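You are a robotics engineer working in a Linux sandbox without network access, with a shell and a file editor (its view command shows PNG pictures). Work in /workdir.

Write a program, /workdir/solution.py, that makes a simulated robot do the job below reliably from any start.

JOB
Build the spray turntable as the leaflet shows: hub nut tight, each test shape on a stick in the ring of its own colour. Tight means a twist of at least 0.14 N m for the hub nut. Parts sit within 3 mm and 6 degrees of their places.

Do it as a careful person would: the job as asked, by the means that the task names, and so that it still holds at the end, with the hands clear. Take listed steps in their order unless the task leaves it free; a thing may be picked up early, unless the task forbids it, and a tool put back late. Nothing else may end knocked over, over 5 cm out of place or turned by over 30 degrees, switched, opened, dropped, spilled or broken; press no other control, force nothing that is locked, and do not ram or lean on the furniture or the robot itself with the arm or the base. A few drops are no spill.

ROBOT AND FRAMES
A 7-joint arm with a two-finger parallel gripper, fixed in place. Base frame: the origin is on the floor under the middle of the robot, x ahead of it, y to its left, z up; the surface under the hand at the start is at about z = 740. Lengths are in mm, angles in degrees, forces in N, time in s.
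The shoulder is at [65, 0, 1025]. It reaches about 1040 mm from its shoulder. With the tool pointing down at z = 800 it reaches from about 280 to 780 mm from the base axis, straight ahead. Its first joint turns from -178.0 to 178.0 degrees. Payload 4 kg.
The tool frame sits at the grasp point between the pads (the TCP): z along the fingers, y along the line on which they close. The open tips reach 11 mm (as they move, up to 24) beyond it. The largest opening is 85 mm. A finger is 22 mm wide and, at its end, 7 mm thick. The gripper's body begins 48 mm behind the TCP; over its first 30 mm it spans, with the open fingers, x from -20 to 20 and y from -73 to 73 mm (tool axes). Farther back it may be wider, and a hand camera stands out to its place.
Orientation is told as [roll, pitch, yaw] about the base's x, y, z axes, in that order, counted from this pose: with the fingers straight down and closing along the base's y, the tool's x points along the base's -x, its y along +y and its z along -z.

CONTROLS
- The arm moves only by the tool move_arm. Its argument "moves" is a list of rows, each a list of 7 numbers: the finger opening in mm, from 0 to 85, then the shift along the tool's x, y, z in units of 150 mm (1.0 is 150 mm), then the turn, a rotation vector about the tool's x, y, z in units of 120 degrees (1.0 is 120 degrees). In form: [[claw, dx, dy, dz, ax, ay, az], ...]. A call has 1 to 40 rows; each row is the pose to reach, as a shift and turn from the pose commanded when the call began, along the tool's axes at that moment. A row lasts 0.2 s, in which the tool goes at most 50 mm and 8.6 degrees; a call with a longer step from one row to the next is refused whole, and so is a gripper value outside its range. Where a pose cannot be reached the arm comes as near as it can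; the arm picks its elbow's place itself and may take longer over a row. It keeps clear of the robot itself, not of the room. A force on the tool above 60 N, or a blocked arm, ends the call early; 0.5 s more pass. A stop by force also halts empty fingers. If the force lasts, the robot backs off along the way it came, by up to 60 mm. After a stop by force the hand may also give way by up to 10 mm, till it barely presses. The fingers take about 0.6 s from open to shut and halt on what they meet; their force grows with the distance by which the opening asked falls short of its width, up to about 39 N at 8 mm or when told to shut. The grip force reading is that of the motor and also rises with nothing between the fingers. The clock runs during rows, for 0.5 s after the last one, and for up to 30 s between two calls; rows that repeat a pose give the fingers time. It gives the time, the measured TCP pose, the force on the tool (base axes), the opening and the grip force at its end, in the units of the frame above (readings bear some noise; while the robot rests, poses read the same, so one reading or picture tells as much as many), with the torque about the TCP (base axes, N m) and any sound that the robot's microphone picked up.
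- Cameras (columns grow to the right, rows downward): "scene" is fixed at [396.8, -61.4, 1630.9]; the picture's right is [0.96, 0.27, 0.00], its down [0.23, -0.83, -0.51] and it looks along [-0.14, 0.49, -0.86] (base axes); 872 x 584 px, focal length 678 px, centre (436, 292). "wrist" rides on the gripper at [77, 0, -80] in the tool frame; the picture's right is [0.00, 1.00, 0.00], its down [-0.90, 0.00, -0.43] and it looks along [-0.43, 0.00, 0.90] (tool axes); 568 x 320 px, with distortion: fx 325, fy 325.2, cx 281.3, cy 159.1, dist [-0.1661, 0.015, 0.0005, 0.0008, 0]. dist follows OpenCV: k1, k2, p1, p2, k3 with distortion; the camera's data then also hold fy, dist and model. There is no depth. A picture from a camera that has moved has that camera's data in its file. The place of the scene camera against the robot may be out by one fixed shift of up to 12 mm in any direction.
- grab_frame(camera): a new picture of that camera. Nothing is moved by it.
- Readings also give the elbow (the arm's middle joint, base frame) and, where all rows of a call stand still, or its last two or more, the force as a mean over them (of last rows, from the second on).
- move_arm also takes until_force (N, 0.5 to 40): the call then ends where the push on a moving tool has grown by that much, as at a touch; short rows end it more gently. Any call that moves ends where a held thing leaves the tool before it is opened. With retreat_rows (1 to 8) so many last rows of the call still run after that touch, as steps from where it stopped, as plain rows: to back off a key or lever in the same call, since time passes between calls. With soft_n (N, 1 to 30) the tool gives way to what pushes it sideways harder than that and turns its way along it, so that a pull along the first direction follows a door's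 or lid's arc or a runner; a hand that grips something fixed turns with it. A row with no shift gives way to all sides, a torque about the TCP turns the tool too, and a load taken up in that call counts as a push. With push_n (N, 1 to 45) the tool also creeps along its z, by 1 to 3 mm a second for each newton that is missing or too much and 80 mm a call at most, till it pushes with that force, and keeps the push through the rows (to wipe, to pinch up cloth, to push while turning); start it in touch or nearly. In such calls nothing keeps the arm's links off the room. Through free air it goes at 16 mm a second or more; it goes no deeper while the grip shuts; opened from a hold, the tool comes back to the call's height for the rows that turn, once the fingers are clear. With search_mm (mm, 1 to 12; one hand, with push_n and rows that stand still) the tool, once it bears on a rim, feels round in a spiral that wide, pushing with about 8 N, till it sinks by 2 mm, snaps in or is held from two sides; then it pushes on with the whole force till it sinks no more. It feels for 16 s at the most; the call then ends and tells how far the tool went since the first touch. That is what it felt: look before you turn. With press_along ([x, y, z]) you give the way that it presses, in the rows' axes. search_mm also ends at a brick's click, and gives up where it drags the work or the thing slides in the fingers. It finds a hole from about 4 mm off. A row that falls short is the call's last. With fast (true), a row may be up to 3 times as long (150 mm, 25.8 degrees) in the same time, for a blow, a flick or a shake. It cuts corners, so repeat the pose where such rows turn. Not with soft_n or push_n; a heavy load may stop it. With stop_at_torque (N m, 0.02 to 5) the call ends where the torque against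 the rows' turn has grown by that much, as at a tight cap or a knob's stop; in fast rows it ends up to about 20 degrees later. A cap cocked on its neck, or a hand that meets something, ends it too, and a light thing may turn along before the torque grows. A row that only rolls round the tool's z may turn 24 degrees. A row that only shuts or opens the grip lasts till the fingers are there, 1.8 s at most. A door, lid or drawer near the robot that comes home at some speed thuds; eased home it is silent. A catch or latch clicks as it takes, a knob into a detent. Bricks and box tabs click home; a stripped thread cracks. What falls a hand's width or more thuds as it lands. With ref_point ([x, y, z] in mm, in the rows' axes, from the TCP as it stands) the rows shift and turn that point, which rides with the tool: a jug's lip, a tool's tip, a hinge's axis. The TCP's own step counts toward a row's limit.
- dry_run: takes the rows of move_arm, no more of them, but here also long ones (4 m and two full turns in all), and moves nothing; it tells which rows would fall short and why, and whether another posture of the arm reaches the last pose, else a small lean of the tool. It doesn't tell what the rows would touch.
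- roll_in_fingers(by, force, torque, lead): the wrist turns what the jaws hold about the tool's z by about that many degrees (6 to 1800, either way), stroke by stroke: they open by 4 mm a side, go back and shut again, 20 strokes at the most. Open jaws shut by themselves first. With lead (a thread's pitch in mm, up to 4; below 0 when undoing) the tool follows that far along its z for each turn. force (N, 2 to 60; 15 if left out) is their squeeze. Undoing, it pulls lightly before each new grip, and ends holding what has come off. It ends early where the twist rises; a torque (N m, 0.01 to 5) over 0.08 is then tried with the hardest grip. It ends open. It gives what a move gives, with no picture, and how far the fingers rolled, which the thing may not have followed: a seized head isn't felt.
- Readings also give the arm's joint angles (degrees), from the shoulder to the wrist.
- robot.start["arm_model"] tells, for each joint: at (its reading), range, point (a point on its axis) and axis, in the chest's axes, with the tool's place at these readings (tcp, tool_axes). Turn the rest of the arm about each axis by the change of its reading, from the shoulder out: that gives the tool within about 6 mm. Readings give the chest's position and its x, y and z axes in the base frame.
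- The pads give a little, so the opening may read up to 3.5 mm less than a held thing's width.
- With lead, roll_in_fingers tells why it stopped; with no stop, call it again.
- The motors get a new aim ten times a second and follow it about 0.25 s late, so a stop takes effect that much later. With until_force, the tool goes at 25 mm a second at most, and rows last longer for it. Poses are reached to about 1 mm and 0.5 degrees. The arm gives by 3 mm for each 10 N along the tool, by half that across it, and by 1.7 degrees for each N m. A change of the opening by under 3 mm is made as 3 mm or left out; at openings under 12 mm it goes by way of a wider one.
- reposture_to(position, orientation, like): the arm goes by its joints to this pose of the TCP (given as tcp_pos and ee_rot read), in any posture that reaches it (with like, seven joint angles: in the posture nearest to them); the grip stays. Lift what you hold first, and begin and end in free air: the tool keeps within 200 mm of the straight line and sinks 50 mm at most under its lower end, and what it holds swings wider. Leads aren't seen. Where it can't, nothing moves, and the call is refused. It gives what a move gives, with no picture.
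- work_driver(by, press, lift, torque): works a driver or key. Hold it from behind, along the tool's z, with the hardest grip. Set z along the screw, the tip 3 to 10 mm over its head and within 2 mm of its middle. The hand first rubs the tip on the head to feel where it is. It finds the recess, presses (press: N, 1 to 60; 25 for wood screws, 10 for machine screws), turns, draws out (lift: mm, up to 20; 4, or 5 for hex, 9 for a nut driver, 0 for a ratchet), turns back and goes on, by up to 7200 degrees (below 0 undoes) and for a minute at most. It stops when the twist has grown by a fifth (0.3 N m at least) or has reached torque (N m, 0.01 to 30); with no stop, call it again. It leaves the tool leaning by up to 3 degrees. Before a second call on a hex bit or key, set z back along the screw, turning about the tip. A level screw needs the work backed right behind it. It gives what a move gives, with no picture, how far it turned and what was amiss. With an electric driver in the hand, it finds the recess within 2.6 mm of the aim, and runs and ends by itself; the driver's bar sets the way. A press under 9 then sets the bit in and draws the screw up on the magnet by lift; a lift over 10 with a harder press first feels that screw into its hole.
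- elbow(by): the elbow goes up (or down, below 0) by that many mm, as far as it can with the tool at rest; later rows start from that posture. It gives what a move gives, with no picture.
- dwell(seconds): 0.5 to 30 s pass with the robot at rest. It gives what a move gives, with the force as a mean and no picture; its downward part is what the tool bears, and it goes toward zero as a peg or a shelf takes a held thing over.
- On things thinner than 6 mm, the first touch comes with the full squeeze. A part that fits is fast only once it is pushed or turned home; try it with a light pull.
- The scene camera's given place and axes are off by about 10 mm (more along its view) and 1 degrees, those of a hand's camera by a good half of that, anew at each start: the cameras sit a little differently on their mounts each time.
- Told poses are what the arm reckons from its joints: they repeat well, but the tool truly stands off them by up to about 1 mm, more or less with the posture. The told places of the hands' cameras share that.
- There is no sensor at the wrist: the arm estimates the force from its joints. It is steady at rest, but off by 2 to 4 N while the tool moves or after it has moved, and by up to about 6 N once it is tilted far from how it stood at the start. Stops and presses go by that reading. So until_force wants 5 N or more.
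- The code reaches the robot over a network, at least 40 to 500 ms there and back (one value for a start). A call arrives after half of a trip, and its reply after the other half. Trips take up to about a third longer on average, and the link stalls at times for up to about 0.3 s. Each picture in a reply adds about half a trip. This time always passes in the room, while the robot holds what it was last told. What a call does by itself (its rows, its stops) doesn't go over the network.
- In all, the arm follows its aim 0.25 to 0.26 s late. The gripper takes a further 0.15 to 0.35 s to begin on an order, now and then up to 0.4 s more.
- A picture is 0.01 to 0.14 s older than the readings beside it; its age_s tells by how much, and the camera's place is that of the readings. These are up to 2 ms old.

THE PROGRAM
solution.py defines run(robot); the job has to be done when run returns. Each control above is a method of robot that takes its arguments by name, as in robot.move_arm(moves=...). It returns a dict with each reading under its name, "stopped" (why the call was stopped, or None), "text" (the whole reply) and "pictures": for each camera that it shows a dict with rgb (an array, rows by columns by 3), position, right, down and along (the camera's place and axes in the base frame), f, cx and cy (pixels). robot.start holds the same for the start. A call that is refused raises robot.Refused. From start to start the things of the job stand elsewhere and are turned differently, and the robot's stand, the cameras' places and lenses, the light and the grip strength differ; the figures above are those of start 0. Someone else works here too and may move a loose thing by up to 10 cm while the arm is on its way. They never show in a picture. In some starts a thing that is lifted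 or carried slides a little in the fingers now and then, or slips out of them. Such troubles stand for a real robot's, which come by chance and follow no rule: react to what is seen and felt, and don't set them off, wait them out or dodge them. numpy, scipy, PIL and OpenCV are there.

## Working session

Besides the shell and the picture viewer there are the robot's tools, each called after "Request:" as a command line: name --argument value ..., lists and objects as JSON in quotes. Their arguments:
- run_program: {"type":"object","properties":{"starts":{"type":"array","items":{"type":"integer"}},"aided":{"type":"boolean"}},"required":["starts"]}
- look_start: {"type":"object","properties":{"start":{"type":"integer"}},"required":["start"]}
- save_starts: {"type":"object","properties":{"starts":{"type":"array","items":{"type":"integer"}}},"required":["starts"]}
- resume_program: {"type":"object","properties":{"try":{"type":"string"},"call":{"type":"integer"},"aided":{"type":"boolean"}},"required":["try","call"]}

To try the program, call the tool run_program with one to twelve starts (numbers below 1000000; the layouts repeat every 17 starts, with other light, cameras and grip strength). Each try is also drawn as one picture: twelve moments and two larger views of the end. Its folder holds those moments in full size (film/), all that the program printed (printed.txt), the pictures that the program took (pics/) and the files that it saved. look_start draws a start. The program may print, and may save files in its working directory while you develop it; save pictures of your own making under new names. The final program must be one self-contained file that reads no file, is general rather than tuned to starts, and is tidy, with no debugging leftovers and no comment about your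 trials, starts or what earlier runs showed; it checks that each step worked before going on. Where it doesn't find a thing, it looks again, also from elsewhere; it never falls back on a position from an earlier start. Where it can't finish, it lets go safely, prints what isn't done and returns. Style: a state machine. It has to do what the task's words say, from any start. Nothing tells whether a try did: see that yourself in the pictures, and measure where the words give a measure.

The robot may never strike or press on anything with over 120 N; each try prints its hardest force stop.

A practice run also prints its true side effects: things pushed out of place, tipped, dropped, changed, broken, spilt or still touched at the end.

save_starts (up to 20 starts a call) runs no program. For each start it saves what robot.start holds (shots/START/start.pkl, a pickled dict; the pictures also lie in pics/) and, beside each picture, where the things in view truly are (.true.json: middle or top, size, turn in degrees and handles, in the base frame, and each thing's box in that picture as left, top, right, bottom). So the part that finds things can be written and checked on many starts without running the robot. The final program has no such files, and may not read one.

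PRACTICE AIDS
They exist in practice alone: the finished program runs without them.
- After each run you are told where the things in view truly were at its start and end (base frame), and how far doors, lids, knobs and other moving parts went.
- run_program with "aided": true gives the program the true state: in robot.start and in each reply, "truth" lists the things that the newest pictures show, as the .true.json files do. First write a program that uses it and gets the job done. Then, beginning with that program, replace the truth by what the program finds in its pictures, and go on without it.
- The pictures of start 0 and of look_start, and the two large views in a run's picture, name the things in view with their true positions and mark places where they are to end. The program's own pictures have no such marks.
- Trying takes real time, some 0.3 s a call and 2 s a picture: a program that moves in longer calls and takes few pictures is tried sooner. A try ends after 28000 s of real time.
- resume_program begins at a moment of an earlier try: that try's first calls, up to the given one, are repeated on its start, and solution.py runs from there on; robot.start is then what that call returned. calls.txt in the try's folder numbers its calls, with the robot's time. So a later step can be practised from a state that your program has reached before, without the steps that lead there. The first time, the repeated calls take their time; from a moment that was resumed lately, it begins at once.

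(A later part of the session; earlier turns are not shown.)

View /tmp/miss2.png

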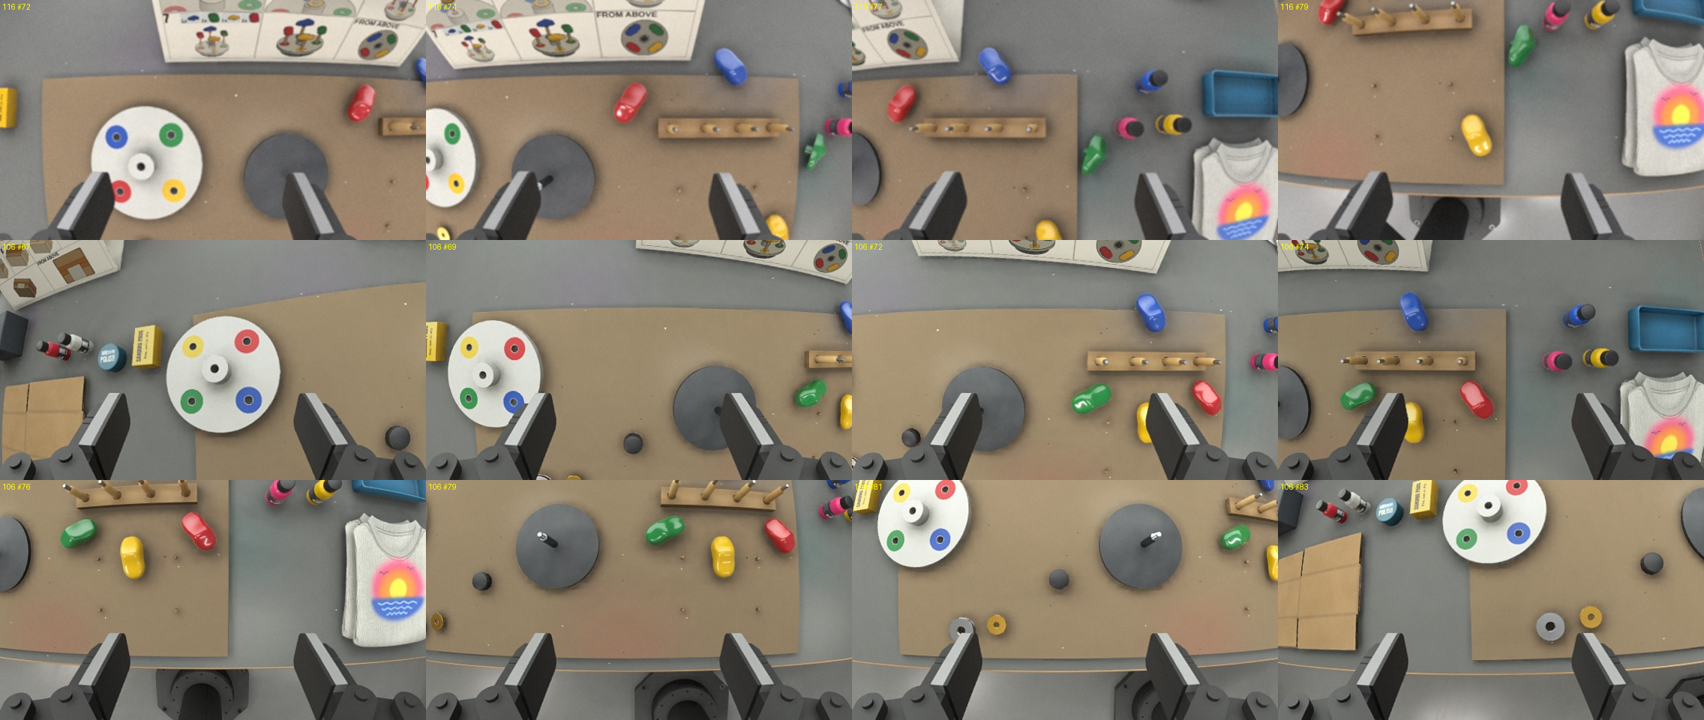

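```bash
cd /workdir; awk '$2>1030 && $2<1330' runs/051_start116/calls.txt | tr '\n' ';'; echo; grep -n "there is no way to its place" -B12 -A22 solution.py; grep -n "def put_back" -A22 solution.py; grep -n "def recover" -A30 solution.py; ls runs/051_start116/pics | grep png | tail -90 | tr '\n' ' '
```

```text
299 1030.6 s move_arm;300 1035.0 s move_arm;301 1035.3 s grab_frame;302 1036.9 s move_arm;303 1039.6 s move_arm;304 1041.5 s move_arm;305 1043.6 s move_arm;306 1045.9 s move_arm;307 1047.6 s move_arm;308 1049.1 s move_arm;309 1051.8 s move_arm;310 1054.8 s move_arm;311 1055.2 s grab_frame;312 1060.8 s move_arm;313 1061.3 s grab_frame;314 1067.6 s move_arm;315 1070.9 s move_arm;316 1071.3 s grab_frame;317 1077.7 s move_arm;318 1078.1 s grab_frame;319 1083.8 s move_arm;320 1084.1 s grab_frame;321 1090.4 s move_arm;322 1093.6 s move_arm;323 1094.0 s grab_frame;324 1099.4 s move_arm;325 1099.8 s grab_frame;326 1105.7 s move_arm;327 1106.1 s grab_frame;328 1112.5 s move_arm;329 1115.8 s move_arm;330 1116.2 s grab_frame;331 1122.4 s move_arm;332 1128.0 s move_arm;333 1128.4 s grab_frame;334 1131.6 s move_arm;335 1133.9 s move_arm;336 1135.8 s move_arm;337 1138.0 s move_arm;338 1140.4 s move_arm;339 1143.2 s move_arm;340 1145.5 s move_arm;341 1147.6 s move_arm;342 1149.0 s move_arm;343 1150.5 s move_arm;344 1152.7 s move_arm;345 1161.2 s move_arm;346 1161.6 s grab_frame;347 1165.3 s move_arm;348 1165.8 s grab_frame;349 1169.4 s move_arm;350 1169.7 s grab_frame;351 1173.3 s move_arm;352 1173.7 s grab_frame;353 1176.8 s move_arm;354 1177.2 s grab_frame;355 1182.7 s move_arm;356 1183.2 s grab_frame;357 1187.7 s move_arm;358 1188.1 s grab_frame;359 1191.8 s move_arm;360 1192.4 s grab_frame;361 1200.7 s move_arm;362 1201.1 s grab_frame;363 1204.5 s elbow;364 1209.9 s move_arm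;365 1210.3 s grab_frame;366 1219.5 s move_arm;367 1222.6 s move_arm;368 1223.0 s grab_frame;369 1227.3 s move_arm;370 1227.7 s grab_frame;371 1263.4 s move_arm;372 1263.8 s grab_frame;373 1269.4 s move_arm;374 1269.7 s grab_frame;375 1276.0 s move_arm;376 1279.2 s move_arm;377 1279.7 s grab_frame;378 1285.0 s move_arm;379 1285.4 s grab_frame;380 1291.3 s move_arm;381 1291.6 s grab_frame;382 1297.9 s move_arm;383 1301.3 s move_arm;384 1301.6 s grab_frame;385 1307.9 s move_arm;386 1313.1 s move_arm;387 1313.4 s grab_frame;388 1316.8 s move_arm;389 1319.1 s move_arm;390 1321.0 s move_arm;391 1327.6 s move_arm;
1613-        require(arm.follow(between(arm.aim, free, 8) + between(free, lifted, 12)), "it could not be lifted")
1614-        return self.carry
1615-
1616-    def centred(self, held):
1617-        """The pose in the hand once the pads have squared and centred the part."""
1618-        across = self.plan.held[1, :3]
1619-        hold = put(held, self.plan.grip.hold)
1620-        return shift(hold * (1, 0, 1)) @ swing(held[:3, :3] @ across, Y) @ shift(-hold) @ held
1621-
1622-    def carry(self):
1623-        """Takes the part to just above its goal, and sees that it is still held and that its carrier has not been moved."""
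1624-        arm, carrier = self.arm, self.carrier()
1625:        require(self.go([shift(self.rise() * Z) @ self.plan.goal @ inv(self.held)]) is not None, "there is no way to its place")
1626-        require(abs(arm.width - self.held_width) < 2.1, "it has slipped in the fingers")
1627-        view, self.part.pose, source = self.snap(), arm.tool @ self.held, self.part.pose
1628-        self.mask([view], carrier)
1629-        self.part.pose = source
1630-        in_sight = len(Match(view, carrier.pose, carrier.kind, 3.0).weights) > 30
1631-        require(not (self.seating and in_sight) or agreement(carrier.kind, [view], carrier.pose) > 0.35, "the turntable has moved")
1632-        return self.insert if self.seating else self.set_down
1633-
1634-    def set_down(self):
1635-        self.arm.feel(self.plan.goal @ inv(self.held), 3)
1636-        self.let_go()
1637-        return self.choose
1638-
1639-    def insert(self):
1640-        """Lowers the part over or into its carrier; where it meets a rim, it feels round for the hole."""
1641-        part, arm, goal = self.part, self.arm, self.plan.goal
1642-        if not part.kind.round:
1643-            goal = moved_to(goal, put(self.sticks[part.colour].pose, SHAPE_ON_STICK * Z))
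1644-        end = goal @ shift((7 if part is self.nut else 1 if part.colour else 0) * Z) @ inv(self.held)
1645-        axis = goal[:3, 2]
1646-        arm.line(shift(axis * (axis @ (spot(arm.aim) - spot(end)))) @ end)
1647-        for offset in np.vstack([0 * Z, circle(1.2, count=6), circle(2.4, count=10)]):
1775:    def put_back(self):
1776-        """Sets the load down where it came from or, if there is no way there, right below."""
1777-        arm, end = self.arm, self.load.pose @ inv(self.held)
1778-        over_goal = norm(flat(spot(arm.aim @ self.held) - spot(self.plan.goal))) < 15
1779-        clear_of_goal = (self.plan.goal @ inv(self.held))[2, 3] + self.rise() - arm.aim[2, 3]
1780-        arm.line(shift(max(15, over_goal * clear_of_goal) * Z) @ arm.aim)
1781-        if self.go([shift(25 * Z) @ end]) is None:
1782-            end = shift((end[2, 3] - arm.aim[2, 3]) * Z) @ arm.aim
1783-        arm.feel(end, 3)
1784-        self.let_go()
1785-
1786-    def recover(self):
1787-        """Frees the hand and takes stock anew, unless too much has gone wrong."""
1788-        arm = self.arm
1789-        arm.restart()
1790-        if self.plan and self.part.pose is not None:
1791-            self.part.failed.append(self.part.pose @ inv(self.plan.held))
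1792-        if self.load and abs(arm.width - self.held_width) < 6:
1793-            self.put_back()
1794-        elif self.clutter is not None:
1795-            self.load = None
1796-            arm.grip(arm.width + PLAY)
1797-            arm.line(backed(arm.aim, 25))
1786:    def recover(self):
1787-        """Frees the hand and takes stock anew, unless too much has gone wrong."""
1788-        arm = self.arm
1789-        arm.restart()
1790-        if self.plan and self.part.pose is not None:
1791-            self.part.failed.append(self.part.pose @ inv(self.plan.held))
1792-        if self.load and abs(arm.width - self.held_width) < 6:
1793-            self.put_back()
1794-        elif self.clutter is not None:
1795-            self.load = None
1796-            arm.grip(arm.width + PLAY)
1797-            arm.line(backed(arm.aim, 25))
1798-        self.plan = None
1799-        if self.troubles >= self.MOST_TROUBLES:
1800-            return self.finish
1801-        return self.orient if self.clutter is None else self.search
1802-
1803-    def finish(self):
1804-        """Leaves the hand open and well above the work."""
1805-        if self.board is not None:
1806-            self.go([raised(self.arm.aim, z) for z in (1020, 980, 940)])
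1807-        self.arm.grip(85)
1808-        return None
1809-
1810-
1811-def run(robot):
1812-    Job(robot).run()
339_wrist.png 342_wrist.png 347_wrist.png 357_wrist.png 360_wrist.png 363_wrist.png 365_wrist.png 367_wrist.png 370_wrist.png 372_wrist.png 374_wrist.png 377_wrist.png 381_wrist.png 394_wrist.png 396_wrist.png 398_wrist.png 400_wrist.png 402_wrist.png 405_wrist.png 407_wrist.png 409_wrist.png 411_wrist.png 414_wrist.png 417_wrist.png 419_wrist.png 422_wrist.png 424_wrist.png 427_wrist.png 429_wrist.png 431_wrist.png 434_wrist.png 437_wrist.png 444_wrist.png 451_wrist.png 453_wrist.png 456_wrist.png 458_wrist.png 460_wrist.png 462_wrist.png 465_wrist.png 474_wrist.png 485_wrist.png 487_wrist.png 490_wrist.png 492_wrist.png 494_wrist.png 497_wrist.png 500_wrist.png 502_wrist.png 505_wrist.png 509_wrist.png 514_wrist.png 524_wrist.png 526_wrist.png 528_wrist.png 531_wrist.png 533_wrist.png 535_wrist.png 537_wrist.png 539_wrist.png 542_wrist.png 545_wrist.png 550_wrist.png 560_wrist.png 563_wrist.png 566_wrist.png 568_wrist.png 570_wrist.png 572_wrist.png 574_wrist.png 576_wrist.png 579_wrist.png 582_wrist.png 587_wrist.png 599_wrist.png 601_wrist.png 603_wrist.png 607_wrist.png 609_wrist.png 611_wrist.png 613_wrist.png 615_wrist.png 617_wrist.png 621_wrist.png 632_wrist.png 634_wrist.png 636_wrist.png 640_wrist.png 642_wrist.png 644_wrist.png 
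```

```bash
cd /workdir; python3 - <<'E'
from PIL import Image, ImageDraw
L=[363,367,374,377,381,394,398,400,402,417,434,437]
W=Image.new('RGB',(568*4,320*3))
for i,n in enumerate(L):
    im=Image.open(f'runs/051_start116/pics/{n:03d}_wrist.png').convert('RGB')
    ImageDraw.Draw(im).text((3,3),f"#{n}",fill=(255,255,0))
    W.paste(im,((i%4)*568,(i//4)*320))
W.resize((1704,720)).save('/tmp/g116.png')
E
md5sum solution.py runs/051_start116/solution.py runs/050_start102/solution.py; grep -nE "open\(|pickle|truth|imwrite|imread|np\.(load|save)" solution.py; grep -n "#" solution.py | head -20
```

```text
cf5e720d0cc555229e415b968d7be278  solution.py
cf5e720d0cc555229e415b968d7be278  runs/051_start116/solution.py
cf5e720d0cc555229e415b968d7be278  runs/050_start102/solution.py
32:# ---------------------------------------------------------------- geometry
119:# ---------------------------------------------------------------- the arm
306:# ---------------------------------------------------------------- pictures
462:# ---------------------------------------------------------------- the parts
618:# ---------------------------------------------------------------- fitting outlines
745:# ---------------------------------------------------------------- room to move
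813:# ---------------------------------------------------------------- choosing a grasp
928:# ---------------------------------------------------------------- finding things
1100:# ---------------------------------------------------------------- the workplace
1330:# ---------------------------------------------------------------- the job
1365:    # ---- finding things
1502:    # ---- moving a part
1743:    # ---- checking
```

View /tmp/g116.png

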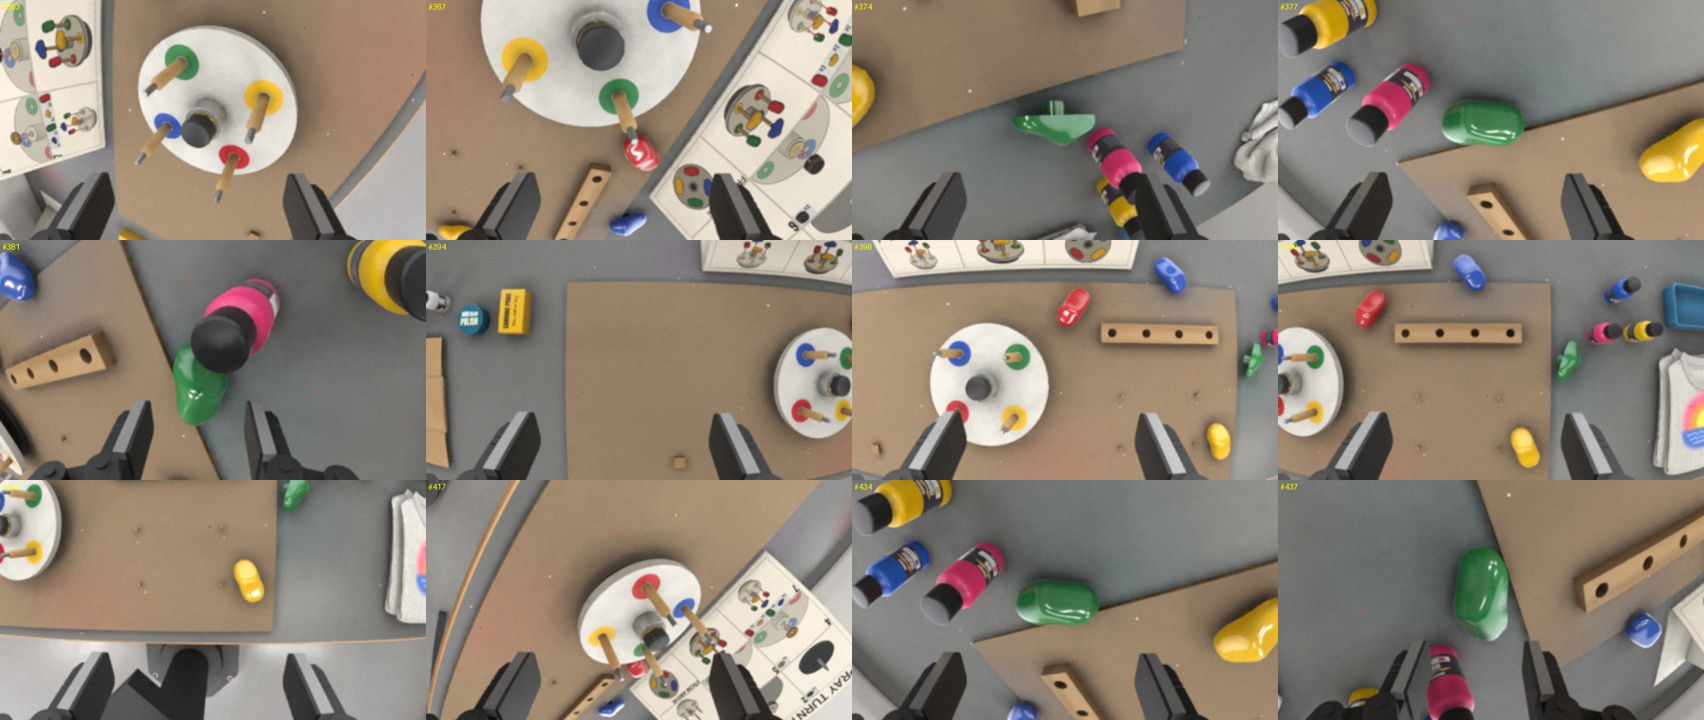

